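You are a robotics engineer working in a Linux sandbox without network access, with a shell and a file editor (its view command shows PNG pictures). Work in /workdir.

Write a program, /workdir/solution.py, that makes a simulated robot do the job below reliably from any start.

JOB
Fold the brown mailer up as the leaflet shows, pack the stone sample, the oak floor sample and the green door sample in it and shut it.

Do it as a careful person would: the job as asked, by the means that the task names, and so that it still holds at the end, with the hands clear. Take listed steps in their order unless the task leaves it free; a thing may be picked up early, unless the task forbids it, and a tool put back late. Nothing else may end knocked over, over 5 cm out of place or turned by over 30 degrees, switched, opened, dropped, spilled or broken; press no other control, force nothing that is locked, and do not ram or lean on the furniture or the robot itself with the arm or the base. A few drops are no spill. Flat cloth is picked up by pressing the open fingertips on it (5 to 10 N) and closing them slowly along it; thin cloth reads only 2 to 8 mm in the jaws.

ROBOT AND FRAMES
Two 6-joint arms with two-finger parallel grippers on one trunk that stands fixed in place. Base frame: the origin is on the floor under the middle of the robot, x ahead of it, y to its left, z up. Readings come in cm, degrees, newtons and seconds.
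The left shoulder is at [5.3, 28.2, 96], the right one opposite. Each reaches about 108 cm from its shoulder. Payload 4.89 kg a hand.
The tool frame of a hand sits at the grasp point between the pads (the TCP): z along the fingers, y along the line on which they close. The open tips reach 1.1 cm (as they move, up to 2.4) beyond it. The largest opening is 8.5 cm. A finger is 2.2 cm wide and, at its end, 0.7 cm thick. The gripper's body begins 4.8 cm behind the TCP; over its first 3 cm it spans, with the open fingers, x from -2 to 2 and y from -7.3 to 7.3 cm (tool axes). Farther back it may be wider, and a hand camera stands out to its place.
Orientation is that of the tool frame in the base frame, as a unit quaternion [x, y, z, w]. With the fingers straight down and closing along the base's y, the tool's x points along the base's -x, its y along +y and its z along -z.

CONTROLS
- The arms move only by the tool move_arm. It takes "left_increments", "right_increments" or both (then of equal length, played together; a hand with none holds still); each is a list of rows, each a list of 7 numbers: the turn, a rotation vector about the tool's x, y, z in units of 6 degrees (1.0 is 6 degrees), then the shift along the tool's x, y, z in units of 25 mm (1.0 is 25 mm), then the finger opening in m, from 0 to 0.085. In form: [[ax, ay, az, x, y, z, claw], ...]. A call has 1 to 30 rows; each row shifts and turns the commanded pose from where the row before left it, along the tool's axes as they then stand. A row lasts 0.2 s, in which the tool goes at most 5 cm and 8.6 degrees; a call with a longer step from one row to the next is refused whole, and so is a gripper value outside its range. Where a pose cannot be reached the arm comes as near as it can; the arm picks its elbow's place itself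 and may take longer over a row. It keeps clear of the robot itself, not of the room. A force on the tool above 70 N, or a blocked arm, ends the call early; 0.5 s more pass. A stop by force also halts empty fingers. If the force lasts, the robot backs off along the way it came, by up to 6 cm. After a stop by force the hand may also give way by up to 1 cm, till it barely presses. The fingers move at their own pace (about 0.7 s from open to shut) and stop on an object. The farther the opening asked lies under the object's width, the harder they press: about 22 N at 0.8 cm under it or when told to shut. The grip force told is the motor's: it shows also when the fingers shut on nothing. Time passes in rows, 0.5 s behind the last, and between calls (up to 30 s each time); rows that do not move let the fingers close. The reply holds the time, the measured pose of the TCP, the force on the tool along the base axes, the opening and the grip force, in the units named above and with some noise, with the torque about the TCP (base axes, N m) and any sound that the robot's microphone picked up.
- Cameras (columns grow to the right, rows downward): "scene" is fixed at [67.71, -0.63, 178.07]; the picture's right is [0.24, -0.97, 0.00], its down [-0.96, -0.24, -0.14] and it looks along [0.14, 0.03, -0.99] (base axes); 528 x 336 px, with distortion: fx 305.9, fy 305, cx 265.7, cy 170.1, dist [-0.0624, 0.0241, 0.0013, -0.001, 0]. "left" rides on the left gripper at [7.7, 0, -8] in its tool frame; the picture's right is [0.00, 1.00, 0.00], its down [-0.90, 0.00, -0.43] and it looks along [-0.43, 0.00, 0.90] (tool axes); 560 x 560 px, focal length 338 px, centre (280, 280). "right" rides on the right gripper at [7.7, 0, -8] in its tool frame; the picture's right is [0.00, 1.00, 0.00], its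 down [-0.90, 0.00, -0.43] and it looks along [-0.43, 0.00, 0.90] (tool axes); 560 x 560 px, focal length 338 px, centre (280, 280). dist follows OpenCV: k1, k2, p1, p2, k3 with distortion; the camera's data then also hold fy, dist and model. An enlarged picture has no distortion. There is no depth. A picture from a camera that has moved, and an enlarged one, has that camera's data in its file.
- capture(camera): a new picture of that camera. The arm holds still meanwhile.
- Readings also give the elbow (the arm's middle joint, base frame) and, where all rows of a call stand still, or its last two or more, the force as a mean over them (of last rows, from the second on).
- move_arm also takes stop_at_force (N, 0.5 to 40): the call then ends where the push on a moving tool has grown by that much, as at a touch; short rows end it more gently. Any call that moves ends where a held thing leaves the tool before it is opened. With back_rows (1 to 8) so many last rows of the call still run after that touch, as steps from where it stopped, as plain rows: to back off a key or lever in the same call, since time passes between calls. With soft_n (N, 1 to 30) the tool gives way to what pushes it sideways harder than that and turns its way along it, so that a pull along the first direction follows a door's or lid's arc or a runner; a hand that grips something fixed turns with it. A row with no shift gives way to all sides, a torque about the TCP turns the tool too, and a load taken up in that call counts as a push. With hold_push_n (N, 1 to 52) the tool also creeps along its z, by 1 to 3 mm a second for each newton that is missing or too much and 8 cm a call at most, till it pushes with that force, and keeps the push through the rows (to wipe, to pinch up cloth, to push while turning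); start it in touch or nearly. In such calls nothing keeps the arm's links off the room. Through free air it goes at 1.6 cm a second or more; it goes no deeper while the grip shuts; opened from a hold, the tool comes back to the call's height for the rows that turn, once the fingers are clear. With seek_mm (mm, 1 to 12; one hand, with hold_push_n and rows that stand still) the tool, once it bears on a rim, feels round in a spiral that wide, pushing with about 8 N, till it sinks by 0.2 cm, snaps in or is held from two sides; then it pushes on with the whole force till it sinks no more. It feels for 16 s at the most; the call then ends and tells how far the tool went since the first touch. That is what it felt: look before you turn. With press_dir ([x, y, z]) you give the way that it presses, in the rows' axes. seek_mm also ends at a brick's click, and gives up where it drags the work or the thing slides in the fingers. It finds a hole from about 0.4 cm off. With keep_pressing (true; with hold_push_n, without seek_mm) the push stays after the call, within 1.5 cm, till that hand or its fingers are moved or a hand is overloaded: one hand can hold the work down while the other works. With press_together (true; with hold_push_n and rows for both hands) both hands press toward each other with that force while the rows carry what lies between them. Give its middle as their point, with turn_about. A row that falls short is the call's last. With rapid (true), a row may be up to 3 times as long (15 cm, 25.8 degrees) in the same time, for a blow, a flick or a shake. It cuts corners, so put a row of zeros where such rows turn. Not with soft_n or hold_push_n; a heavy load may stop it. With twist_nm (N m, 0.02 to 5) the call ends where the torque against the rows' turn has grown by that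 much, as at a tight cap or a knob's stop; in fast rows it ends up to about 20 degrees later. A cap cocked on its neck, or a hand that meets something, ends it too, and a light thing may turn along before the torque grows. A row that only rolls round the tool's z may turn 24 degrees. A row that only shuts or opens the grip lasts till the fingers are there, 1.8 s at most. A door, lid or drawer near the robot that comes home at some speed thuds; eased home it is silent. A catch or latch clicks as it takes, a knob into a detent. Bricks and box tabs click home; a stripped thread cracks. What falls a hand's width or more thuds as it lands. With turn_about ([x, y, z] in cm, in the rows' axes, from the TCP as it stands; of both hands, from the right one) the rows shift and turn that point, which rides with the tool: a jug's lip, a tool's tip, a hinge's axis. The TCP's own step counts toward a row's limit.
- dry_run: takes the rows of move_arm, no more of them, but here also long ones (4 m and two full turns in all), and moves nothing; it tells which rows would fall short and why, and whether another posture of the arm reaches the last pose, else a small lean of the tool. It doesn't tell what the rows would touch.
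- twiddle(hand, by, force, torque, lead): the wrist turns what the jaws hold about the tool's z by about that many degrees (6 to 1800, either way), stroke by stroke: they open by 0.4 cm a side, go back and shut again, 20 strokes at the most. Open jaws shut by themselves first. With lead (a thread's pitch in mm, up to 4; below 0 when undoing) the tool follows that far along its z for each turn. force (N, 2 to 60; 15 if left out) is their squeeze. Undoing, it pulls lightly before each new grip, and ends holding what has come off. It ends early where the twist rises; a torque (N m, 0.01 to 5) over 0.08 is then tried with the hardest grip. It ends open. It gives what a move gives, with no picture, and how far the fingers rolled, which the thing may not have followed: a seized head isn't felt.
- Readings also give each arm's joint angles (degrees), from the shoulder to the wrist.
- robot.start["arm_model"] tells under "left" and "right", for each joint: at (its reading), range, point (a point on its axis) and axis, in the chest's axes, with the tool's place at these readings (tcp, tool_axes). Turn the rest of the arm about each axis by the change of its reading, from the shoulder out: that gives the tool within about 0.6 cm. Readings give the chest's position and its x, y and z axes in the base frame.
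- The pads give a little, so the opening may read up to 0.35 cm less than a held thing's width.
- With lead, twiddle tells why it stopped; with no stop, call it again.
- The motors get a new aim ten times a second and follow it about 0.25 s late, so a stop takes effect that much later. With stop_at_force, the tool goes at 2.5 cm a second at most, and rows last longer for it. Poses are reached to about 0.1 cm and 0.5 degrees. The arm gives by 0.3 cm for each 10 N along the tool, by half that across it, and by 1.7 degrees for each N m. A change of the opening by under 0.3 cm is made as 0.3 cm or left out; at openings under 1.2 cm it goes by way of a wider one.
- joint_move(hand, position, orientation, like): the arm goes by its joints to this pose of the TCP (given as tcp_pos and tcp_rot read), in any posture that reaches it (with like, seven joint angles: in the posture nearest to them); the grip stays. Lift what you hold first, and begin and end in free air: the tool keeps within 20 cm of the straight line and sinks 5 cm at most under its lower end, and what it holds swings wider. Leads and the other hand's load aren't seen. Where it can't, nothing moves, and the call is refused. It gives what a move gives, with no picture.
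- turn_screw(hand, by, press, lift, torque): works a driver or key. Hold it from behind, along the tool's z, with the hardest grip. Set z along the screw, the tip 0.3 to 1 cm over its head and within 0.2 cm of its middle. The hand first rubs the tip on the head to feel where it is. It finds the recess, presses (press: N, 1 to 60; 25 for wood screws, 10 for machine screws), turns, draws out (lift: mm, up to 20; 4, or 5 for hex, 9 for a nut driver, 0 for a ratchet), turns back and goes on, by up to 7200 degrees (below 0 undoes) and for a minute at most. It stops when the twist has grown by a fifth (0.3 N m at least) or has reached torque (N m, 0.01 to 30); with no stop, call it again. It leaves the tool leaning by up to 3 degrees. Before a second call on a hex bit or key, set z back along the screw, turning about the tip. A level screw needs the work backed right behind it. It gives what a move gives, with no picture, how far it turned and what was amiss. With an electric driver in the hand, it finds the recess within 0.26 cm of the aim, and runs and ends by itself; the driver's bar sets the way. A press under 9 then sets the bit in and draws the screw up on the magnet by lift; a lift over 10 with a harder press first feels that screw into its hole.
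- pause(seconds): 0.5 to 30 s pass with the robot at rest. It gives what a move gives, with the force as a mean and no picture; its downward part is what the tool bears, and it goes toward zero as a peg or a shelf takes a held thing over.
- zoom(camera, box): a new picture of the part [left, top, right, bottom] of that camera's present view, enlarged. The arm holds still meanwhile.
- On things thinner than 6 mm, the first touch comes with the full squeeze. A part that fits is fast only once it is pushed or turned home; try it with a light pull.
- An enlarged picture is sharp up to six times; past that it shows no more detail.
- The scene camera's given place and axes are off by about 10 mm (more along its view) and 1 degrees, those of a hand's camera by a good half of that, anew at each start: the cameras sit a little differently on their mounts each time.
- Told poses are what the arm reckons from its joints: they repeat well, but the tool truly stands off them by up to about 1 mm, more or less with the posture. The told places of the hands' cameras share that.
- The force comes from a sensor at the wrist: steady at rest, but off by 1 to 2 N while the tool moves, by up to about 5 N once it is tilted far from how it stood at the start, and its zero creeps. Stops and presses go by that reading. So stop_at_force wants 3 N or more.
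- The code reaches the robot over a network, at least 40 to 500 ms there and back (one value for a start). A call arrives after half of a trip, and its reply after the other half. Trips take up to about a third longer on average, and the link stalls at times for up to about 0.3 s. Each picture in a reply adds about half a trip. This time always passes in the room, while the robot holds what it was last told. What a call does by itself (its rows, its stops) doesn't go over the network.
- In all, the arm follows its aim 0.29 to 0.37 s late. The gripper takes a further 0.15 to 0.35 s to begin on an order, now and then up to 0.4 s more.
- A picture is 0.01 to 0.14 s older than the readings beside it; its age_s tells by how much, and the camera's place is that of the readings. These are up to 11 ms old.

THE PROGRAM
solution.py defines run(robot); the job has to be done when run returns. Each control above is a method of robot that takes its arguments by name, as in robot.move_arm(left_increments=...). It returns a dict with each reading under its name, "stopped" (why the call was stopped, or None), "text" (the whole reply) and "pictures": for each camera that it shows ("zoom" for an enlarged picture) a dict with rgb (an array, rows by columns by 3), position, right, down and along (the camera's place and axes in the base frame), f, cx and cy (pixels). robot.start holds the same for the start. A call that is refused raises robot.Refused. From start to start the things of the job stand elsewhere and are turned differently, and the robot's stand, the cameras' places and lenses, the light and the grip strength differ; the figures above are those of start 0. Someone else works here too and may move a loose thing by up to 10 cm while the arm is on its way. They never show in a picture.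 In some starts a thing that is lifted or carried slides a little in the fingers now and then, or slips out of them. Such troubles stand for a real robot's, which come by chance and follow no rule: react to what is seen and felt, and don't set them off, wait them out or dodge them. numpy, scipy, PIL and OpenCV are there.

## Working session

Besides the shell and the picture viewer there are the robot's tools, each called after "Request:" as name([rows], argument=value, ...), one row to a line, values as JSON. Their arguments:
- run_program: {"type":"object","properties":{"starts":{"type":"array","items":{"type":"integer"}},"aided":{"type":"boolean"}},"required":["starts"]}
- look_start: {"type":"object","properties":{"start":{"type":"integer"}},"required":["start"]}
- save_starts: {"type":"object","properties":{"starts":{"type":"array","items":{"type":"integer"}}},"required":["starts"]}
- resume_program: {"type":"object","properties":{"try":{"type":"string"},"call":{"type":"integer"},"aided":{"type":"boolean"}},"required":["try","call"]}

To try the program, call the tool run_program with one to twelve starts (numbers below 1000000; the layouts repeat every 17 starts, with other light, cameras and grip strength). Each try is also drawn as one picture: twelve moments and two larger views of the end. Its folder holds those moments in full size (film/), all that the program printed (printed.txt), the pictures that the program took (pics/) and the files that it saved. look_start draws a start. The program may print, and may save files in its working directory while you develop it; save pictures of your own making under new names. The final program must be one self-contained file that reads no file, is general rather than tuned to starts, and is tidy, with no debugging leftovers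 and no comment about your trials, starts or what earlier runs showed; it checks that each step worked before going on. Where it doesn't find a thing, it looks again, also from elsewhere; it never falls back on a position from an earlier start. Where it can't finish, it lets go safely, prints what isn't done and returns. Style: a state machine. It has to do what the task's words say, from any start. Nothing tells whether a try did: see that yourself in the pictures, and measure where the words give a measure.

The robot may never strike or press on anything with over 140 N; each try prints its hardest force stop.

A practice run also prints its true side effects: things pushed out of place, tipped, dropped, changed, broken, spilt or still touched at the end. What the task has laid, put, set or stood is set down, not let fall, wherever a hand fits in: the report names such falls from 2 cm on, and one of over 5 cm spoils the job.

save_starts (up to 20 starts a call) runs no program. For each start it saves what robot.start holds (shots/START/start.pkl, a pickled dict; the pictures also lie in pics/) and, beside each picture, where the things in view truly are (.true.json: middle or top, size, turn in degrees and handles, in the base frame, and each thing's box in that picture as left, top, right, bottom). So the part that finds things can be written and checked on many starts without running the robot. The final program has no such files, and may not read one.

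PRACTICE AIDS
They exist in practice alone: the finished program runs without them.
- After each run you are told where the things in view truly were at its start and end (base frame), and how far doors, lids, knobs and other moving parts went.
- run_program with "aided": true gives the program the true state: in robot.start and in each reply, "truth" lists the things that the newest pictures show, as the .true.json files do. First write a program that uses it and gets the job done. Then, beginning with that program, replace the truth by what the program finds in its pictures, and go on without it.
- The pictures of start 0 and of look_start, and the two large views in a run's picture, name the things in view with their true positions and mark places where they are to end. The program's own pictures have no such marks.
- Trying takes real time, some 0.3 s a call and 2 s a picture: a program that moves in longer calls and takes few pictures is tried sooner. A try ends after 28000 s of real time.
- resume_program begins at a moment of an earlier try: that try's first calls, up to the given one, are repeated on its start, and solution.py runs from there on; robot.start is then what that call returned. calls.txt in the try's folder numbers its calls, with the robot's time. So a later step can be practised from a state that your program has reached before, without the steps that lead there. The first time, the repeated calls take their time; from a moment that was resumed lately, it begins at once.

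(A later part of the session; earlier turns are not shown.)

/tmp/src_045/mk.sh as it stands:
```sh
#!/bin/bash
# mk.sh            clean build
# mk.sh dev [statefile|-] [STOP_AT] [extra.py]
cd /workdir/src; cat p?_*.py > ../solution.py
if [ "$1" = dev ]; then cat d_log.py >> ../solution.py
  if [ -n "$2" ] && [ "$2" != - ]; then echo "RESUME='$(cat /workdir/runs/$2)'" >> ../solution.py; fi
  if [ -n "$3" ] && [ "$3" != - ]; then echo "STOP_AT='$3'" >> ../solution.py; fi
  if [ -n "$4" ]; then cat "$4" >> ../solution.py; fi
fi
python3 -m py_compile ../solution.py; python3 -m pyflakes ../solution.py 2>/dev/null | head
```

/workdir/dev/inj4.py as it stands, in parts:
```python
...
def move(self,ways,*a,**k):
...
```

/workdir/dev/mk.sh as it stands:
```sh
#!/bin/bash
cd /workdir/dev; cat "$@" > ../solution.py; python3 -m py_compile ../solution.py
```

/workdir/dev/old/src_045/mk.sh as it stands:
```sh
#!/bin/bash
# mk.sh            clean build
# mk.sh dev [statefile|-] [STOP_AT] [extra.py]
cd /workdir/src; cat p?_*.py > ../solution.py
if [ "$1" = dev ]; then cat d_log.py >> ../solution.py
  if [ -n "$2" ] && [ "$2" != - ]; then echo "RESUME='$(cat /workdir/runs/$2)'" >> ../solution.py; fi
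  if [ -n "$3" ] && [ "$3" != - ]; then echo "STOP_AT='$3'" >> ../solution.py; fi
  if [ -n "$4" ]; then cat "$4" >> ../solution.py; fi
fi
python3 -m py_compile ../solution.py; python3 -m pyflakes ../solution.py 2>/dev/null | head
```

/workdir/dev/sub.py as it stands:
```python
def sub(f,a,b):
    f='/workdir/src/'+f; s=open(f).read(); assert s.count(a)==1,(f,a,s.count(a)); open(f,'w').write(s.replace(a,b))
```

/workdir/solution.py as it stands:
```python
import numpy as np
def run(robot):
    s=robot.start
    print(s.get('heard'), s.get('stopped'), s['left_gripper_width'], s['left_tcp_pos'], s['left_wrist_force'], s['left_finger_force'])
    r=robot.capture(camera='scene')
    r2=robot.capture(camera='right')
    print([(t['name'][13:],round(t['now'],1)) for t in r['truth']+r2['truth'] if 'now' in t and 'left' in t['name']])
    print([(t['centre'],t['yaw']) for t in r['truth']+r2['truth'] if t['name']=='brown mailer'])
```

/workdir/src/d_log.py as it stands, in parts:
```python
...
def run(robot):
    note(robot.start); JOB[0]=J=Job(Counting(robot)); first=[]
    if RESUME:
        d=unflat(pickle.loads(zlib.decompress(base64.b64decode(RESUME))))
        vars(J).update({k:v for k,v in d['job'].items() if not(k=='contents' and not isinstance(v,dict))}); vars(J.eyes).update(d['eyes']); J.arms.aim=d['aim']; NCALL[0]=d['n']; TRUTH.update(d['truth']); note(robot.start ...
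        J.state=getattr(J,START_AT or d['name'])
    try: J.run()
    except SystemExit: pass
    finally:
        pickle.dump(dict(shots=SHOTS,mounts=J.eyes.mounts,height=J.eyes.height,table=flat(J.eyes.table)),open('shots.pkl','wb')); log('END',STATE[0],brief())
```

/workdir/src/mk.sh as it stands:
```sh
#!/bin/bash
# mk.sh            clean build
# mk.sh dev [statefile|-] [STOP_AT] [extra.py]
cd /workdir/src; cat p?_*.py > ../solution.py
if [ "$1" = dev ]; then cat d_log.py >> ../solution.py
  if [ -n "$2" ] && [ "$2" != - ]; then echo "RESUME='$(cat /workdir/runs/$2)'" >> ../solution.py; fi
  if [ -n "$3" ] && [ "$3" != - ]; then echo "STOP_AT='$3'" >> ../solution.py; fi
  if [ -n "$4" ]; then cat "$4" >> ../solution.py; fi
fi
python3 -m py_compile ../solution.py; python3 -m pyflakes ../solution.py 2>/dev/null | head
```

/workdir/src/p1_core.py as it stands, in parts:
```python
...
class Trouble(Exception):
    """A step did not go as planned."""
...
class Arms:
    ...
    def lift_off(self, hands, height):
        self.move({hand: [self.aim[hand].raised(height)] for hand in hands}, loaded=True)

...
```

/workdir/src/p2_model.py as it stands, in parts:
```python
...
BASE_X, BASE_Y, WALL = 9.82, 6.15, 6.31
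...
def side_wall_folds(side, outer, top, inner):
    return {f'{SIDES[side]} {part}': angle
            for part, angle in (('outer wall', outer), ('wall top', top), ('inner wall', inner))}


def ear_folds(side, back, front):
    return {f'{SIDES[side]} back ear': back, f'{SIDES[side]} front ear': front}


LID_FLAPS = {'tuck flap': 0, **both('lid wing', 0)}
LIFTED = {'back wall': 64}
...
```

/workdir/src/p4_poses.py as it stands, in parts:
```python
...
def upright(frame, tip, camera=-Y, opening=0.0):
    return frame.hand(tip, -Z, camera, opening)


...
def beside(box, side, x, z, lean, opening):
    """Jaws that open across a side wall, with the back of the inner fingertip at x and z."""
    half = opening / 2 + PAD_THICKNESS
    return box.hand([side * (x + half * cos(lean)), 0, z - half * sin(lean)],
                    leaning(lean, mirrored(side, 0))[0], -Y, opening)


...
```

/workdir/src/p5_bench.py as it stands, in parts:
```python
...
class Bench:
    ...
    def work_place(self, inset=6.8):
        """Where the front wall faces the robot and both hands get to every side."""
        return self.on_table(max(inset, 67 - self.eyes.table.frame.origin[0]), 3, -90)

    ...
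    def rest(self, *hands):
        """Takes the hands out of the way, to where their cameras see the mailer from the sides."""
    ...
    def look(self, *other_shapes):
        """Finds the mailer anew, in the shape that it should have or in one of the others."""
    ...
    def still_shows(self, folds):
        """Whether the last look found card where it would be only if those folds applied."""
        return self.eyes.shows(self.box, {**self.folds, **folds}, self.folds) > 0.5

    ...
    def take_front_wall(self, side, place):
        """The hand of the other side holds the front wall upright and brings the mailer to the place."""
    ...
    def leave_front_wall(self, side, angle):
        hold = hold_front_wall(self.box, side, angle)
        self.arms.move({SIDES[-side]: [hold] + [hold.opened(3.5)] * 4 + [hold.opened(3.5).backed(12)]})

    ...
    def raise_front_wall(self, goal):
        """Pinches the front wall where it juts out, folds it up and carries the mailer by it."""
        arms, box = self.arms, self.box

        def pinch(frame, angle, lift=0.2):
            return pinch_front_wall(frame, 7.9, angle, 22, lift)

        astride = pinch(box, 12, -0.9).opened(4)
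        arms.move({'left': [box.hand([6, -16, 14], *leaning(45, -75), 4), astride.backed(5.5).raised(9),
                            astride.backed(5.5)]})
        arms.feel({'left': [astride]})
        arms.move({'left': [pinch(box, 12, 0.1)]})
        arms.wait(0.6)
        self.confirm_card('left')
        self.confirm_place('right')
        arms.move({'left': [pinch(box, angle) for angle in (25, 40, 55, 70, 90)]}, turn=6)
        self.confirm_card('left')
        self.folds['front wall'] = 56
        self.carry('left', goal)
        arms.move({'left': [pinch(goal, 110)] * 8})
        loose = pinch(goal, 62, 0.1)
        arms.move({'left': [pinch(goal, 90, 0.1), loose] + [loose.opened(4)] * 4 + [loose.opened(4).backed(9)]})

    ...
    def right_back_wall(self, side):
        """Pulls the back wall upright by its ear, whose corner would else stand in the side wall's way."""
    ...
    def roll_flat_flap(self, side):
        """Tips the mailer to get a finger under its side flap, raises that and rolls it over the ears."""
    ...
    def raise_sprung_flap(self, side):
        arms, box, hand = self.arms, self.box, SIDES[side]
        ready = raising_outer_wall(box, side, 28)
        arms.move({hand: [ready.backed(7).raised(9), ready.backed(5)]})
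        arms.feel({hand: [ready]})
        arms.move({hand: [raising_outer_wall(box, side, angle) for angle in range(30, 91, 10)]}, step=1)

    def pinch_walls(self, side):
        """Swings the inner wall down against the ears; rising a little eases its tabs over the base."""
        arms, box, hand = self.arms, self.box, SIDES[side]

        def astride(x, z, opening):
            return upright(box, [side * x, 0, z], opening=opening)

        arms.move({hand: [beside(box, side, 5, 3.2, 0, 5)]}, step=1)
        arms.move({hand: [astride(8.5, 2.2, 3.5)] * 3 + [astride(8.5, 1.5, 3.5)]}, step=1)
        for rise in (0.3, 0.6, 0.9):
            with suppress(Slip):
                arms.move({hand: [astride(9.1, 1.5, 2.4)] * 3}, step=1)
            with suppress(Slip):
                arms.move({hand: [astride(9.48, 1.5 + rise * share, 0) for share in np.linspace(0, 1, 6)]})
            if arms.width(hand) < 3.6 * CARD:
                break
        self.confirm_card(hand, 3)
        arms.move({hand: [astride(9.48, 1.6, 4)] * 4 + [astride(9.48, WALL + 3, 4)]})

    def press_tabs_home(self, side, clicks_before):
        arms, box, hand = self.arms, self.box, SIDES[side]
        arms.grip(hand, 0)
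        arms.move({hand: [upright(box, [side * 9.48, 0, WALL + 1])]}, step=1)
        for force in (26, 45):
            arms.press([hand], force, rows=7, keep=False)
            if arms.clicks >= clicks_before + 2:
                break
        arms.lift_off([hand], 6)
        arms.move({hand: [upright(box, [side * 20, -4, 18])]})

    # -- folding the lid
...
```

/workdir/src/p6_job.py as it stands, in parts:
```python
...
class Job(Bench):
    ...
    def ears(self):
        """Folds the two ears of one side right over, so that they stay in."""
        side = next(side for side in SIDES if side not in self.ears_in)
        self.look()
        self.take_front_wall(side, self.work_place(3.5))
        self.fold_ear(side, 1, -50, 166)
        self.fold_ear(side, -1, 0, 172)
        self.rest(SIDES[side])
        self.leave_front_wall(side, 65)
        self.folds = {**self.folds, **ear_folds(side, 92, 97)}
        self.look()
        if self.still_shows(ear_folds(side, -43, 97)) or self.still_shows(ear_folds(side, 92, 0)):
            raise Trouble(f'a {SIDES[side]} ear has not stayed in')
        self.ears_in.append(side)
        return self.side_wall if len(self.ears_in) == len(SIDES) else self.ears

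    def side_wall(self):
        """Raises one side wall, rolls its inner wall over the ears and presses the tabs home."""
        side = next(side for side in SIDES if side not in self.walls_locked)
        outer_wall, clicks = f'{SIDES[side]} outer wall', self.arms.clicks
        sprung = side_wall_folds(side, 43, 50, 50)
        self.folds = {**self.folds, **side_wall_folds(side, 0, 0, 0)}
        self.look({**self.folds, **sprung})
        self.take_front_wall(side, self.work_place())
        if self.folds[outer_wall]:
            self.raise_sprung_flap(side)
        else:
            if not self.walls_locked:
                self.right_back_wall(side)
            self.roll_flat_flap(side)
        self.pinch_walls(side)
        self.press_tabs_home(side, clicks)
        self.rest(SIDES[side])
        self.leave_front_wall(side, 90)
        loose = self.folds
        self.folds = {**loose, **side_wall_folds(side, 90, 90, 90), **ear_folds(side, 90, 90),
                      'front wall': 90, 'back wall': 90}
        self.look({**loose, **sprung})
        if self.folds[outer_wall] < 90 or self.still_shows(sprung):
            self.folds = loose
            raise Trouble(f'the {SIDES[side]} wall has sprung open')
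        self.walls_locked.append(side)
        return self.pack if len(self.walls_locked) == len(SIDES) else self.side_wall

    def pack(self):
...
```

```bash
cd /workdir; python3 - <<'E'
import sys,re; sys.path.insert(0,'dev')
from sub import sub
s=open('src/p6_job.py').read()
a=s.index("        side = next(side for side in SIDES if side not in self.walls_locked)")
b=s.index("        self.walls_locked.append(side)")
sub('p6_job.py',s[a:b],'''        side = next(side for side in SIDES if side not in self.walls_locked)
        outer_wall, half_open = f'{SIDES[side]} outer wall', side_wall_folds(side, 43, 50, 50)
        flat = {**self.folds, **side_wall_folds(side, 0, 0, 0), **ear_folds(side, *EARS_AT_REST),
                'front wall': 90 if self.walls_locked else FRONT_WALL_AT_REST}
        standing = {**flat, **side_wall_folds(side, 90, 90, 90), **ear_folds(side, 90, 90),
                    'front wall': 90, 'back wall': 90}
        self.folds = flat
        self.look({**flat, **half_open}, standing)
        self.take_front_wall(side, self.work_place())
        if self.folds[outer_wall] == 90:
            self.reach_over_wall(side)
        elif self.folds[outer_wall]:
            self.raise_sprung_flap(side)
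        else:
            if not self.walls_locked:
                self.right_back_wall(side)
            self.roll_flat_flap(side)
        self.pinch_walls(side)
        self.press_tabs_home(side, TABS_PER_WALL * (len(self.walls_locked) + 1))
        self.rest(SIDES[side])
        self.leave_front_wall(side, 90)
        self.folds = standing
        self.look({**flat, **half_open})
        if self.folds[outer_wall] < 90 or self.still_shows(half_open):
            raise Trouble(f'the {SIDES[side]} wall has sprung open')
''')
sub('p6_job.py',"self.folds = {**self.folds, **ear_folds(side, 92, 97)}","self.folds = {**self.folds, **ear_folds(side, *EARS_AT_REST)}")
sub('p5_bench.py',"self.folds['front wall'] = 56","self.folds['front wall'] = FRONT_WALL_AT_REST")
sub('p2_model.py',"LID_FLAPS = {","FRONT_WALL_AT_REST, EARS_AT_REST, TABS_PER_WALL = 56, (92, 97), 2\nLID_FLAPS = {")
sub('p5_bench.py','''    def pinch_walls(self, side):
        """Swings the inner wall down against the ears; rising a little eases its tabs over the base."""
''','''    def reach_over_wall(self, side):
        self.arms.move({SIDES[side]: [upright(self.box, [side * 20, -4, 18], opening=5)]
                        + [beside(self.box, side, 5, height, 0, 5) for height in (14, 8)]})

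    def pinch_walls(self, side):
        """Swings the inner wall against the ears, eases its tabs over the base and sinks them."""
''')
sub('p5_bench.py','''        arms.move({hand: [astride(8.5, 2.2, 3.5)] * 3 + [astride(8.5, 1.5, 3.5)]}, step=1)
''','''        with suppress(Slip):
            arms.move({hand: [astride(8.5, 2.2, 3.5)] * 3 + [astride(8.5, 1.5, 3.5)]}, step=1)
''')
sub('p5_bench.py','''        arms.move({hand: [astride(9.48, 1.6, 4)] * 4 + [astride(9.48, WALL + 3, 4)]})

    def press_tabs_home(self, side, clicks_before):
''','''        with suppress(Slip):
            arms.move({hand: [astride(9.48, 1.1, 0)]}, step=0.2, loaded=True)
        arms.move({hand: [astride(9.48, 1.2, 4)] * 4 + [astride(9.48, WALL + 3, 4)]})

    def press_tabs_home(self, side, clicks_due):
        """Presses on the wall's top. A wall can stand upright without being locked, so the clicks count."""
''')
sub('p5_bench.py','''            if arms.clicks >= clicks_before + 2:
                break
        arms.lift_off([hand], 6)
        arms.move({hand: [upright(box, [side * 20, -4, 18])]})
''','''            if arms.clicks >= clicks_due:
                break
        arms.lift_off([hand], 6)
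        arms.move({hand: [upright(box, [side * 20, -4, 18])]})
        if arms.clicks < clicks_due:
            raise Trouble(f'the tabs of the {hand} wall have not clicked home')
''')
sub('d_log.py',"        J.state=getattr(J,START_AT or d['name'])","        J.state=getattr(J,START_AT or d['name']); J.arms.clicks=2*len(J.walls_locked)")
E
src/mk.sh dev 057_start111/state_236.txt pack
```

```text
(no output)
```

Request:
resume_program(try="056_start111", call=285, aided=true)

```text
start 111: the program ran to its end; ended at 606 s after 27 calls; force stops 0; side effects: none; picture: runs/061_start111/film.png
truly, at the start (base frame, cm): brown mailer middle [81.7, 1.7, 74.1], turned 145.0 degrees; stone sample middle [65.1, 29.6, 74.9], turned 36.0 degrees; brown mailer inside top [81.5, 1.4, 74.3], turned 145.0 degrees; oak floor sample middle [85.9, -32.7, 74.8], turned 92.0 degrees; green door sample middle [83.4, 27.9, 74.8], turned -105.0 degrees; brown mailer tuck flap middle [66.3, -20.7, 74.1], turned to -0.0 degrees (shut 90.0, open 0.0); brown mailer right lid wing middle [62.1, -7.3, 74.1], turned to 0.0 degrees (shut 90.0, open 0.0); brown mailer lid middle [71.2, -13.5, 74.1], turned to -0.0 degrees (shut 90.0, open 0.0); brown mailer left lid wing middle [80.3, -19.8, 74.1], turned to 0.0 degrees (shut 90.0, open 0.0); brown mailer right inner wall middle [65.3, 13.0, 74.1], turned to 0.0 degrees (shut 90.0, open 0.0); brown mailer right back ear middle [66.4, 1.1, 74.1], turned to 0.0 degrees (shut 90.0, open 0.0); brown mailer right front ear middle [76.8, 16.2, 74.1], turned to -0.0 degrees (shut 90.0, open 0.0); brown mailer back wall middle [76.4, -6.0, 74.1], turned to -0.0 degrees (shut 90.0, open 0.0); brown mailer right wall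 top middle [68.1, 11.0, 74.1], turned to 0.0 degrees (shut 90.0, open 0.0); brown mailer right outer wall middle [71.0, 9.1, 74.1], turned to 0.0 degrees (shut 90.0, open 0.0); brown mailer left back ear middle [86.6, -12.8, 74.1], turned to 0.0 degrees (shut 90.0, open 0.0)
truly, at the end (base frame, cm): brown mailer middle [66.5, 3.4, 74.1], turned -90.0 degrees; stone sample middle [64.9, 36.4, 74.9], turned 0.0 degrees; brown mailer inside top [66.9, 3.4, 74.3], turned -90.0 degrees; oak floor sample middle [85.9, -32.7, 74.8], turned 92.0 degrees; green door sample middle [83.5, 29.5, 74.8], turned 179.0 degrees; brown mailer left lid wing middle [74.8, 14.4, 86.2], turned to 0.1 degrees (shut 90.0, open 0.0); brown mailer left wall top middle [66.6, 12.9, 80.4], turned to 93.3 degrees (shut 90.0, open 0.0); brown mailer right lid wing middle [74.6, -7.7, 86.2], turned to 1.3 degrees (shut 90.0, open 0.0); brown mailer tuck flap middle [77.6, 3.3, 94.4], turned to -1.3 degrees (shut 90.0, open 0.0); brown mailer left outer wall middle [66.6, 13.3, 77.3], turned to 89.6 degrees (shut 90.0, open 0.0); brown mailer left inner wall middle [66.6, 12.6, 77.3], turned to 86.1 degrees (shut 90.0, open 0.0); brown mailer right wall top middle [66.5, -6.1, 80.4], turned to 91.3 degrees (shut 90.0, open 0.0); brown mailer lid middle [74.7, 3.4, 86.1], turned to -18.5 degrees (shut 90.0, open 0.0); brown mailer right outer wall middle [66.5, -6.4, 77.3], turned to 89.6 degrees (shut 90.0, open 0.0)
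truly, parts that move: brown mailer tuck flap turns from 90 (shut) to 0 (open) degrees: -0 at the start, -1.3 to -0 on the way, -1.3 at the end; brown mailer right lid wing turns from 90 (shut) to 0 (open) degrees: 0 at the start, 0 to 1.3 on the way, 1.3 at the end; brown mailer lid turns from 90 (shut) to 0 (open) degrees: -0 at the start, -18.5 to -0 on the way, -18.5 at the end; brown mailer left lid wing turns from 90 (shut) to 0 (open) degrees: 0 at the start, 0 to 0.2 on the way, 0.1 at the end; brown mailer right inner wall turns from 90 (shut) to 0 (open) degrees: 0 at the start, 0 to 88 on the way, 88 at the end; brown mailer right back ear turns from 90 (shut) to 0 (open) degrees: 0 at the start, 0 to 0 on the way, 0 at the end; brown mailer right front ear turns from 90 (shut) to 0 (open) degrees: -0 at the start, -0 to -0 on the way, -0 at the end; brown mailer back wall turns from 90 (shut) to 0 (open) degrees: -0 at the start, -0 to 89.5 on the way, 89.5 at the end
```

```bash
cd /workdir; cut -c1-170 runs/061_start111/log.txt
```

```text
STATE side_wall #236
LOOK side_wall 2 [66.6 3.2] -90.4 err [-0.1 -0.2] -0.4 n 726 Lwato=90/70 Linwa=90/109
#240 562s take_fron:1229 r[6 -6.3 7.7]F[0 0 1]w4.97 box[-0.2 0.1]0 bawa=90 frwa=90 Lbaea=90 Lfrea=90 Linwa=109 Louwa=90 Lwato=70 li=-18 Rbaea=90 Rfrea=90 Rinwa=88 Rouwa=9
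#241 564s take_fron:1230 r[6 -6.1 3.4]F[0 0 1]w4.97    
#242 566s take_fron:1231 r[6 -6.1 3.1]F[1 0 1]w0.29 box[-0.2 0]-1   
#243 568s take_fron:1233 r[6 -6.1 3.1]F[0 0 4]w0.29 box[-0.3 0]0   
LOOK side_wall 1 [66.5 3.2] -90.7 err [-0.1 -0.3] -0.7 n 435 Lwato=90/70 Linwa=90/109
#246 573s reach_ove:1348 l[-8.3 0 7.9]F[0 1 0]w4.97    
#247 575s pinch_wal:1358 l[-8.3 0 3.3]F[0 1 0]w4.97    
#248 577s pinch_wal:1360 l[-8.5 0 1.5]F[0 1 1]w3.48    
#249 579s pinch_wal:1363 l[-9.1 0 1.5]F[0 1 0]w2.37    
#250 581s pinch_wal:1365 l[-9.7 0 1.6]F[-4 2 -1]w0.91 box[-0.2 0]-1   
#251 583s pinch_wal:1370 l[-9.6 0.1 1.4]F[-6 -2 10]w0.91    
#252 586s pinch_wal:1371 l[-9.5 0 9.3]F[0 1 0]w4.0  Linwa=103 Lwato=76  
#253 588s press_tab:1376 l[-9.5 0 9.2]F[0 1 0]w0.0    
#254 589s press_tab:1377 l[-9.5 0 7.3]F[0 0 0]w0.0 box[-0.2 0]0   
#255 592s press_tab:1379 l[-9.3 0 6.3]F[-1 -8 27]w0.0  Linwa=86 Lwato=94  click, click
#256 593s press_tab:1382 l[-9.5 0 11]F[0 1 -1]w0.0    
#257 595s press_tab:1383 l[-20 -3.9 18]F[0 1 0]w0.0    
#258 598s rest:971 l[-27.5 -12 36]F[0 1 -2]w0.0    
#259 601s leave_fro:1241 r[6 -6.1 15]F[0 0 1]w3.48    
#260 604s rest:971 r[34.3 -11.5 35.9]F[0 -1 1]w0.0    
LOOK side_wall 2 [66.4 3.2] -90.5 err [-0.1 -0.2] -0.5 n 735
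SHOWS still_shows 0.00
STATE pack #263
END pack bawa=90 frwa=90 Lbaea=90 Lfrea=90 Linwa=86 Louwa=90 Lwato=93 li=-18 Rbaea=90 Rfrea=90 Rinwa=88 Rouwa=90 Rwato=91
```

```bash
cd /workdir; python3 - <<'E'
import sys,re; sys.path.insert(0,'dev')
from sub import sub
sub('p5_bench.py','''        with suppress(Slip):
            arms.move({hand: [astride(9.48, 1.1, 0)]}, step=0.2, loaded=True)
        arms.move({hand: [astride(9.48, 1.2, 4)] * 4 + [astride(9.48, WALL + 3, 4)]})
''','''        arms.move({hand: [astride(9.48, 1.6, 4)] * 4 + [astride(9.48, WALL + 3, 4)]})
''')
sub('p5_bench.py','"""Swings the inner wall against the ears, eases its tabs over the base and sinks them."""','"""Swings the inner wall down against the ears; rising a little eases its tabs over the base."""')
E
src/mk.sh dev 057_start111/state_236.txt
```

```text
(no output)
```

Request:
resume_program(try="056_start111", call=285, aided=true)

```text
start 111: the program ran to its end; ended at 860 s after 160 calls; force stops 0; side effects: none; picture: runs/062_start111/film.png
truly, at the start (base frame, cm): brown mailer middle [81.7, 1.7, 74.1], turned 145.0 degrees; stone sample middle [65.1, 29.6, 74.9], turned 36.0 degrees; brown mailer inside top [81.5, 1.4, 74.3], turned 145.0 degrees; oak floor sample middle [85.9, -32.7, 74.8], turned 92.0 degrees; green door sample middle [83.4, 27.9, 74.8], turned -105.0 degrees; brown mailer tuck flap middle [66.3, -20.7, 74.1], turned to -0.0 degrees (shut 90.0, open 0.0); brown mailer right lid wing middle [62.1, -7.3, 74.1], turned to 0.0 degrees (shut 90.0, open 0.0); brown mailer lid middle [71.2, -13.5, 74.1], turned to -0.0 degrees (shut 90.0, open 0.0); brown mailer left lid wing middle [80.3, -19.8, 74.1], turned to 0.0 degrees (shut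 90.0, open 0.0); brown mailer right inner wall middle [65.3, 13.0, 74.1], turned to 0.0 degrees (shut 90.0, open 0.0); brown mailer right back ear middle [66.4, 1.1, 74.1], turned to 0.0 degrees (shut 90.0, open 0.0); brown mailer right front ear middle [76.8, 16.2, 74.1], turned to -0.0 degrees (shut 90.0, open 0.0); brown mailer back wall middle [76.4, -6.0, 74.1], turned to -0.0 degrees (shut 90.0, open 0.0); brown mailer right wall top middle [68.1, 11.0, 74.1], turned to 0.0 degrees (shut 90.0, open 0.0); brown mailer right outer wall middle [71.0, 9.1, 74.1], turned to 0.0 degrees (shut 90.0, open 0.0); brown mailer left back ear middle [86.6, -12.8, 74.1], turned to 0.0 degrees (shut 90.0, open 0.0)
truly, at the end (base frame, cm): brown mailer middle [66.7, 3.7, 74.1], turned -90.0 degrees; brown mailer left wall top middle [66.7, 13.2, 80.4], turned to 93.5 degrees (shut 90.0, open 0.0); brown mailer left outer wall middle [66.7, 13.6, 77.3], turned to 89.6 degrees (shut 90.0, open 0.0); brown mailer left lid wing middle [66.8, 11.9, 77.9], turned to 103.3 degrees (shut 90.0, open 0.0); brown mailer left inner wall middle [66.7, 12.8, 77.3], turned to 85.8 degrees (shut 90.0, open 0.0); brown mailer right wall top middle [66.8, -5.8, 80.4], turned to 91.3 degrees (shut 90.0, open 0.0); brown mailer lid middle [66.8, 3.7, 80.2], turned to 91.1 degrees (shut 90.0, open 0.0)
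truly, parts that move: brown mailer tuck flap turns from 90 (shut) to 0 (open) degrees: -0 at the start, -1.3 to 112.9 on the way, 88.4 at the end; brown mailer right lid wing turns from 90 (shut) to 0 (open) degrees: 0 at the start, -0.4 to 172 on the way, 98.8 at the end; brown mailer lid turns from 90 (shut) to 0 (open) degrees: -0 at the start, -19.3 to 91.1 on the way, 91.1 at the end; brown mailer left lid wing turns from 90 (shut) to 0 (open) degrees: 0 at the start, 0 to 172 on the way, 103.3 at the end; brown mailer right inner wall turns from 90 (shut) to 0 (open) degrees: 0 at the start, 0 to 88.1 on the way, 88.1 at the end; brown mailer right back ear turns from 90 (shut) to 0 (open) degrees: 0 at the start, 0 to 0 on the way, 0 at the end; brown mailer right front ear turns from 90 (shut) to 0 (open) degrees: -0 at the start, -0 to -0 on the way, -0 at the end; brown mailer back wall turns from 90 (shut) to 0 (open) degrees: -0 at the start, -0 to 91.2 on the way, 91.1 at the end
side_wall: the tabs of the left wall have not clicked home
The mailer is folded, packed and shut.
```

```bash
cd /workdir; grep -E "pinch_wal|press_|STATE|TROUBLE|END" runs/062_start111/log.txt | cut -c1-170
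```

```text
STATE side_wall #236
#247 575s pinch_wal:1358 l[-8.3 0 3.2]F[0 0 0]w4.97    
#248 577s pinch_wal:1360 l[-8.5 -0.1 1.6]F[0 0 1]w3.48  Linwa=83  
#249 579s pinch_wal:1363 l[-9.1 0.1 1.4]F[0 1 0]w2.31  Linwa=90 Lwato=75  
#250 581s pinch_wal:1365 l[-9.6 0.1 1.6]F[-5 2 -3]w0.91 box[-0.1 0]-1 Linwa=110 Lwato=70  
#251 583s pinch_wal:1369 l[-9.4 0 9.3]F[0 1 0]w4.0 box[-0.2 0]0   
#252 585s press_tab:1374 l[-9.4 0 9.1]F[0 0 0]w0.0    
#253 586s press_tab:1375 l[-9.5 0.1 7.3]F[1 1 0]w0.0    
#254 589s press_tab:1377 l[-9.4 0.1 6.5]F[-3 -6 26]w0.0  Linwa=109  
#255 591s press_tab:1377 l[-9.4 0.1 6.5]F[-3 -9 45]w0.0    
#256 593s press_tab:1380 l[-9.5 0.1 10.3]F[0 0 0]w0.0    
#257 594s press_tab:1381 l[-20.1 -4 18.1]F[0 1 0]w0.0    
TROUBLE the tabs of the left wall have not clicked home
STATE side_wall #261
#272 624s pinch_wal:1358 l[-8.3 0 3.1]F[0 0 0]w4.99    
#273 626s pinch_wal:1360 l[-8.5 0 1.6]F[-1 0 1]w3.51    
#274 627s pinch_wal:1363 l[-9.1 0 1.5]F[-1 0 1]w2.44    
#275 630s pinch_wal:1365 l[-9.7 0 1.6]F[-5 2 -1]w0.91 box[-0.2 0]-0 Linwa=110  
#276 632s pinch_wal:1369 l[-9.5 0 9.3]F[0 1 0]w4.0  Linwa=103 Lwato=76  
#277 634s press_tab:1374 l[-9.5 0 9.2]F[0 1 0]w0.0    
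#278 635s press_tab:1375 l[-9.5 0 7.3]F[0 0 0]w0.0    
#279 638s press_tab:1377 l[-9.4 0 6.2]F[1 -7 26]w0.0  Linwa=86 Lwato=95  click, click
#280 639s press_tab:1380 l[-9.5 0 11]F[0 1 0]w0.0    
#281 641s press_tab:1381 l[-20.1 -4 18]F[1 1 0]w0.0    
STATE pack #287
STATE pack #309
STATE pack #332
STATE wings #355
STATE shut #382
#390 851s press_lid:1445 r[-0.1 -2.8 7]F[1 -1 2]w0.0  li=87 tufl=92  
#391 853s press_lid:1447 r[0 -2.8 6.2]F[1 -2 9]w0.0  li=91 tufl=88  
#392 855s press_lid:1449 r[0 -2.8 15.8]F[0 -1 0]w0.0    
END shut bawa=91 frwa=89 Lbaea=90 Lfrea=90 Linwa=86 Lliwi=103 Louwa=90 Lwato=94 li=91 Rbaea=90 Rfrea=90 Rinwa=88 Rliwi=99 Rouwa=90 Rwato=91 tufl=88
```

```bash
cd /workdir; src/mk.sh; grep -c "dev hooks" solution.py; awk 'length>115' solution.py | wc -l; md5sum solution.py; cp solution.py keep/final_v2.py
```

```text
0
0
d7f2df0acebbd019390be044c6ef7dff  solution.py
```

Request:
run_program(starts=[112,113,114,115,116,117,118,119,120,121,122,123])

```text
start 112: the program ran to its end; ended at 750 s after 417 calls; force stops 0; side effects: none; picture: runs/063_start112/film.png
truly, at the start (base frame, cm): brown mailer middle [81.3, 5.4, 74.1], turned 142.0 degrees; stone sample middle [81.6, 43.1, 74.9], turned 145.0 degrees; brown mailer inside top [81.1, 5.1, 74.3], turned 142.0 degrees; oak floor sample middle [78.1, -46.1, 74.8], turned 14.0 degrees; green door sample middle [104.3, 20.6, 74.8], turned -51.0 degrees; brown mailer tuck flap middle [64.6, -16.1, 74.1], turned to -0.0 degrees (shut 90.0, open 0.0); brown mailer left lid wing middle [78.7, -16.0, 74.1], turned to 0.0 degrees (shut 90.0, open 0.0); brown mailer lid middle [70.0, -9.2, 74.1], turned to -0.0 degrees (shut 90.0, open 0.0); brown mailer left back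 ear middle [85.4, -9.3, 74.1], turned to 0.0 degrees (shut 90.0, open 0.0); brown mailer back wall middle [75.6, -2.0, 74.1], turned to -0.0 degrees (shut 90.0, open 0.0); brown mailer right lid wing middle [61.2, -2.5, 74.1], turned to 0.0 degrees (shut 90.0, open 0.0); brown mailer right inner wall middle [65.6, 17.6, 74.1], turned to 0.0 degrees (shut 90.0, open 0.0); brown mailer right front ear middle [77.3, 20.2, 74.1], turned to -0.0 degrees (shut 90.0, open 0.0); brown mailer right wall top middle [68.3, 15.5, 74.1], turned to 0.0 degrees (shut 90.0, open 0.0); brown mailer right outer wall middle [71.1, 13.4, 74.1], turned to 0.0 degrees (shut 90.0, open 0.0); brown mailer right back ear middle [66.0, 5.7, 74.1], turned to 0.0 degrees (shut 90.0, open 0.0)
truly, at the end (base frame, cm): brown mailer left wall top middle [69.2, 12.3, 80.4], turned to 92.0 degrees (shut 90.0, open 0.0); brown mailer left outer wall middle [69.1, 12.6, 77.3], turned to 89.6 degrees (shut 90.0, open 0.0); brown mailer left lid wing middle [69.2, 11.0, 77.9], turned to 103.3 degrees (shut 90.0, open 0.0); brown mailer left inner wall middle [69.2, 11.9, 77.3], turned to 87.3 degrees (shut 90.0, open 0.0); brown mailer right wall top middle [69.8, -6.7, 80.4], turned to 92.8 degrees (shut 90.0, open 0.0); brown mailer right outer wall middle [69.8, -7.0, 77.3], turned to 89.6 degrees (shut 90.0, open 0.0); brown mailer lid middle [69.5, 2.8, 80.2], turned to 91.0 degrees (shut 90.0, open 0.0); brown mailer right lid wing middle [69.8, -5.6, 77.9], turned to 98.1 degrees (shut 90.0, open 0.0); brown mailer right inner wall middle [69.8, -6.3, 77.3], turned to 86.5 degrees (shut 90.0, open 0.0)
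truly, parts that move: brown mailer tuck flap turns from 90 (shut) to 0 (open) degrees: -0 at the start, -2.7 to 115.4 on the way, 88.5 at the end; brown mailer left lid wing turns from 90 (shut) to 0 (open) degrees: 0 at the start, 0 to 172 on the way, 103.3 at the end; brown mailer lid turns from 90 (shut) to 0 (open) degrees: -0 at the start, -38.8 to 91.1 on the way, 91 at the end; brown mailer left back ear turns from 90 (shut) to 0 (open) degrees: 0 at the start, -78.4 to 161.7 on the way, 89.6 at the end; brown mailer back wall turns from 90 (shut) to 0 (open) degrees: -0 at the start, -0 to 161.2 on the way, 91.2 at the end; brown mailer right lid wing turns from 90 (shut) to 0 (open) degrees: 0 at the start, -1 to 172 on the way, 98.1 at the end; brown mailer right inner wall turns from 90 (shut) to 0 (open) degrees: 0 at the start, -0.1 to 110.3 on the way, 86.5 at the end; brown mailer right front ear turns from 90 (shut) to 0 (open) degrees: -0 at the start, -0 to 171.8 on the way, 89.5 at the end
side_wall: the right hand does not hold the card
pack: stopped in row 3 (left hand): the held thing left the tool
pack: the green door sample was missed
The mailer is folded, packed and shut.

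start 113: the program ran to its end; ended at 725 s after 365 calls; force stops 0; side effects: none; picture: runs/063_start113/film.png
truly, at the start (base frame, cm): brown mailer middle [86.3, -6.3, 74.1], turned 139.0 degrees; stone sample middle [83.9, 36.3, 74.9], turned 128.0 degrees; brown mailer inside top [86.0, -6.6, 74.3], turned 139.0 degrees; oak floor sample middle [80.7, -45.6, 74.8], turned 90.0 degrees; green door sample middle [92.3, 21.0, 74.8], turned 166.0 degrees; brown mailer tuck flap middle [68.6, -27.0, 74.1], turned to -0.0 degrees (shut 90.0, open 0.0); brown mailer lid middle [74.3, -20.3, 74.1], turned to -0.0 degrees (shut 90.0, open 0.0); brown mailer left lid wing middle [82.6, -27.6, 74.1], turned to 0.0 degrees (shut 90.0, open 0.0); brown mailer right lid wing middle [65.8, -13.2, 74.1], turned to 0.0 degrees (shut 90.0, open 0.0); brown mailer back wall middle [80.2, -13.4, 74.1], turned to -0.0 degrees (shut 90.0, open 0.0); brown mailer left back ear middle [89.6, -21.2, 74.1], turned to 0.0 degrees (shut 90.0, open 0.0); brown mailer right back ear middle [71.0, -5.3, 74.1], turned to 0.0 degrees (shut 90.0, open 0.0); brown mailer left outer wall middle [96.1, -14.8, 74.1], turned to 0.0 degrees (shut 90.0, open 0.0); brown mailer left wall top middle [98.8, -17.0, 74.1], turned to 0.0 degrees (shut 90.0, open 0.0); brown mailer right outer wall middle [76.4, 2.1, 74.1], turned to 0.0 degrees (shut 90.0, open 0.0); brown mailer left inner wall middle [101.4, -19.3, 74.1], turned to 0.0 degrees (shut 90.0, open 0.0)
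truly, at the end (base frame, cm): brown mailer left wall top middle [74.4, 12.5, 80.4], turned to 91.4 degrees (shut 90.0, open 0.0); brown mailer left outer wall middle [74.4, 12.9, 77.3], turned to 89.6 degrees (shut 90.0, open 0.0); brown mailer left lid wing middle [74.5, 11.2, 77.9], turned to 103.3 degrees (shut 90.0, open 0.0); brown mailer left inner wall middle [74.4, 12.1, 77.3], turned to 87.9 degrees (shut 90.0, open 0.0); brown mailer right wall top middle [74.6, -6.5, 80.4], turned to 91.0 degrees (shut 90.0, open 0.0); brown mailer right outer wall middle [74.6, -6.9, 77.3], turned to 89.6 degrees (shut 90.0, open 0.0); brown mailer lid middle [74.5, 3.0, 80.2], turned to 91.2 degrees (shut 90.0, open 0.0); brown mailer right inner wall middle [74.6, -6.1, 77.3], turned to 88.4 degrees (shut 90.0, open 0.0); brown mailer right lid wing middle [74.6, -5.4, 77.9], turned to 98.3 degrees (shut 90.0, open 0.0)
truly, parts that move: brown mailer tuck flap turns from 90 (shut) to 0 (open) degrees: -0 at the start, -2.7 to 113.9 on the way, 88.4 at the end; brown mailer lid turns from 90 (shut) to 0 (open) degrees: -0 at the start, -39.1 to 91.2 on the way, 91.2 at the end; brown mailer left lid wing turns from 90 (shut) to 0 (open) degrees: 0 at the start, 0 to 172 on the way, 103.3 at the end; brown mailer right lid wing turns from 90 (shut) to 0 (open) degrees: 0 at the start, -0.1 to 172 on the way, 98.3 at the end; brown mailer back wall turns from 90 (shut) to 0 (open) degrees: -0 at the start, -0 to 161.2 on the way, 91.1 at the end; brown mailer left back ear turns from 90 (shut) to 0 (open) degrees: 0 at the start, -78.4 to 161.7 on the way, 89.5 at the end; brown mailer right back ear turns from 90 (shut) to 0 (open) degrees: 0 at the start, -78.4 to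 162 on the way, 89.7 at the end; brown mailer left outer wall turns from 90 (shut) to 0 (open) degrees: 0 at the start, 0 to 90.4 on the way, 89.6 at the end
The mailer is folded, packed and shut.

start 114: the program ran to its end; ended at 696 s after 402 calls; force stops 0; side effects: none; picture: runs/063_start114/film.png
truly, at the start (base frame, cm): brown mailer middle [72.5, 1.1, 74.1], turned -77.0 degrees; stone sample middle [72.2, 45.8, 74.9], turned -94.0 degrees; brown mailer inside top [72.9, 1.2, 74.3], turned -77.0 degrees; oak floor sample middle [71.8, -33.2, 74.8], turned 102.0 degrees; green door sample middle [70.8, 29.9, 74.8], turned 170.0 degrees; brown mailer right front ear middle [66.4, -12.9, 74.1], turned to -0.0 degrees (shut 90.0, open 0.0); brown mailer front wall middle [63.5, -1.0, 74.1], turned to 0.0 degrees (shut 90.0, open 0.0); brown mailer right outer wall middle [75.5, -11.6, 74.1], turned to 0.0 degrees (shut 90.0, open 0.0); brown mailer right wall top middle [76.3, -15.0, 74.1], turned to 0.0 degrees (shut 90.0, open 0.0); brown mailer left inner wall middle [68.0, 20.5, 74.1], turned to 0.0 degrees (shut 90.0, open 0.0); brown mailer right inner wall middle [77.1, -18.3, 74.1], turned to 0.0 degrees (shut 90.0, open 0.0); brown mailer left wall top middle [68.8, 17.1, 74.1], turned to 0.0 degrees (shut 90.0, open 0.0); brown mailer left front ear middle [60.8, 10.9, 74.1], turned to -0.0 degrees (shut 90.0, open 0.0); brown mailer left outer wall middle [69.6, 13.7, 74.1], turned to 0.0 degrees (shut 90.0, open 0.0); brown mailer right back ear middle [84.3, -8.7, 74.1], turned to 0.0 degrees (shut 90.0, open 0.0); brown mailer left back ear middle [78.7, 15.1, 74.1], turned to 0.0 degrees (shut 90.0, open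 0.0)
truly, at the end (base frame, cm): brown mailer left wall top middle [67.2, 13.2, 80.5], turned to 89.9 degrees (shut 90.0, open 0.0); brown mailer left outer wall middle [67.2, 13.5, 77.3], turned to 89.6 degrees (shut 90.0, open 0.0); brown mailer left inner wall middle [67.2, 12.8, 77.4], turned to 89.4 degrees (shut 90.0, open 0.0); brown mailer left lid wing middle [67.3, 11.8, 77.9], turned to 103.3 degrees (shut 90.0, open 0.0); brown mailer right wall top middle [68.1, -5.8, 80.4], turned to 92.0 degrees (shut 90.0, open 0.0); brown mailer lid middle [67.7, 3.7, 80.2], turned to 91.2 degrees (shut 90.0, open 0.0)
truly, parts that move: brown mailer right front ear turns from 90 (shut) to 0 (open) degrees: -0 at the start, -0 to 172 on the way, 89.6 at the end; brown mailer front wall turns from 90 (shut) to 0 (open) degrees: 0 at the start, 0 to 108.2 on the way, 89.3 at the end; brown mailer right outer wall turns from 90 (shut) to 0 (open) degrees: 0 at the start, -0.3 to 90.4 on the way, 89.6 at the end; brown mailer right wall top turns from 90 (shut) to 0 (open) degrees: 0 at the start, 0 to 99.2 on the way, 92 at the end; brown mailer left inner wall turns from 90 (shut) to 0 (open) degrees: 0 at the start, 0 to 109.1 on the way, 89.4 at the end; brown mailer right inner wall turns from 90 (shut) to 0 (open) degrees: 0 at the start, 0 to 108.9 on the way, 87.3 at the end; brown mailer left wall top turns from 90 (shut) to 0 (open) degrees: 0 at the start, 0 to 99.2 on the way, 89.9 at the end; brown mailer left front ear turns from 90 (shut) to 0 (open) degrees: -0 at the start, -0 to 171.4 on the way, 89.7 at the end
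pack: stopped in row 1 (left hand): the held thing left the tool
The mailer is folded, packed and shut.

start 115: the program ran to its end; ended at 720 s after 489 calls; force stops 0; side effects: none; picture: runs/063_start115/film.png
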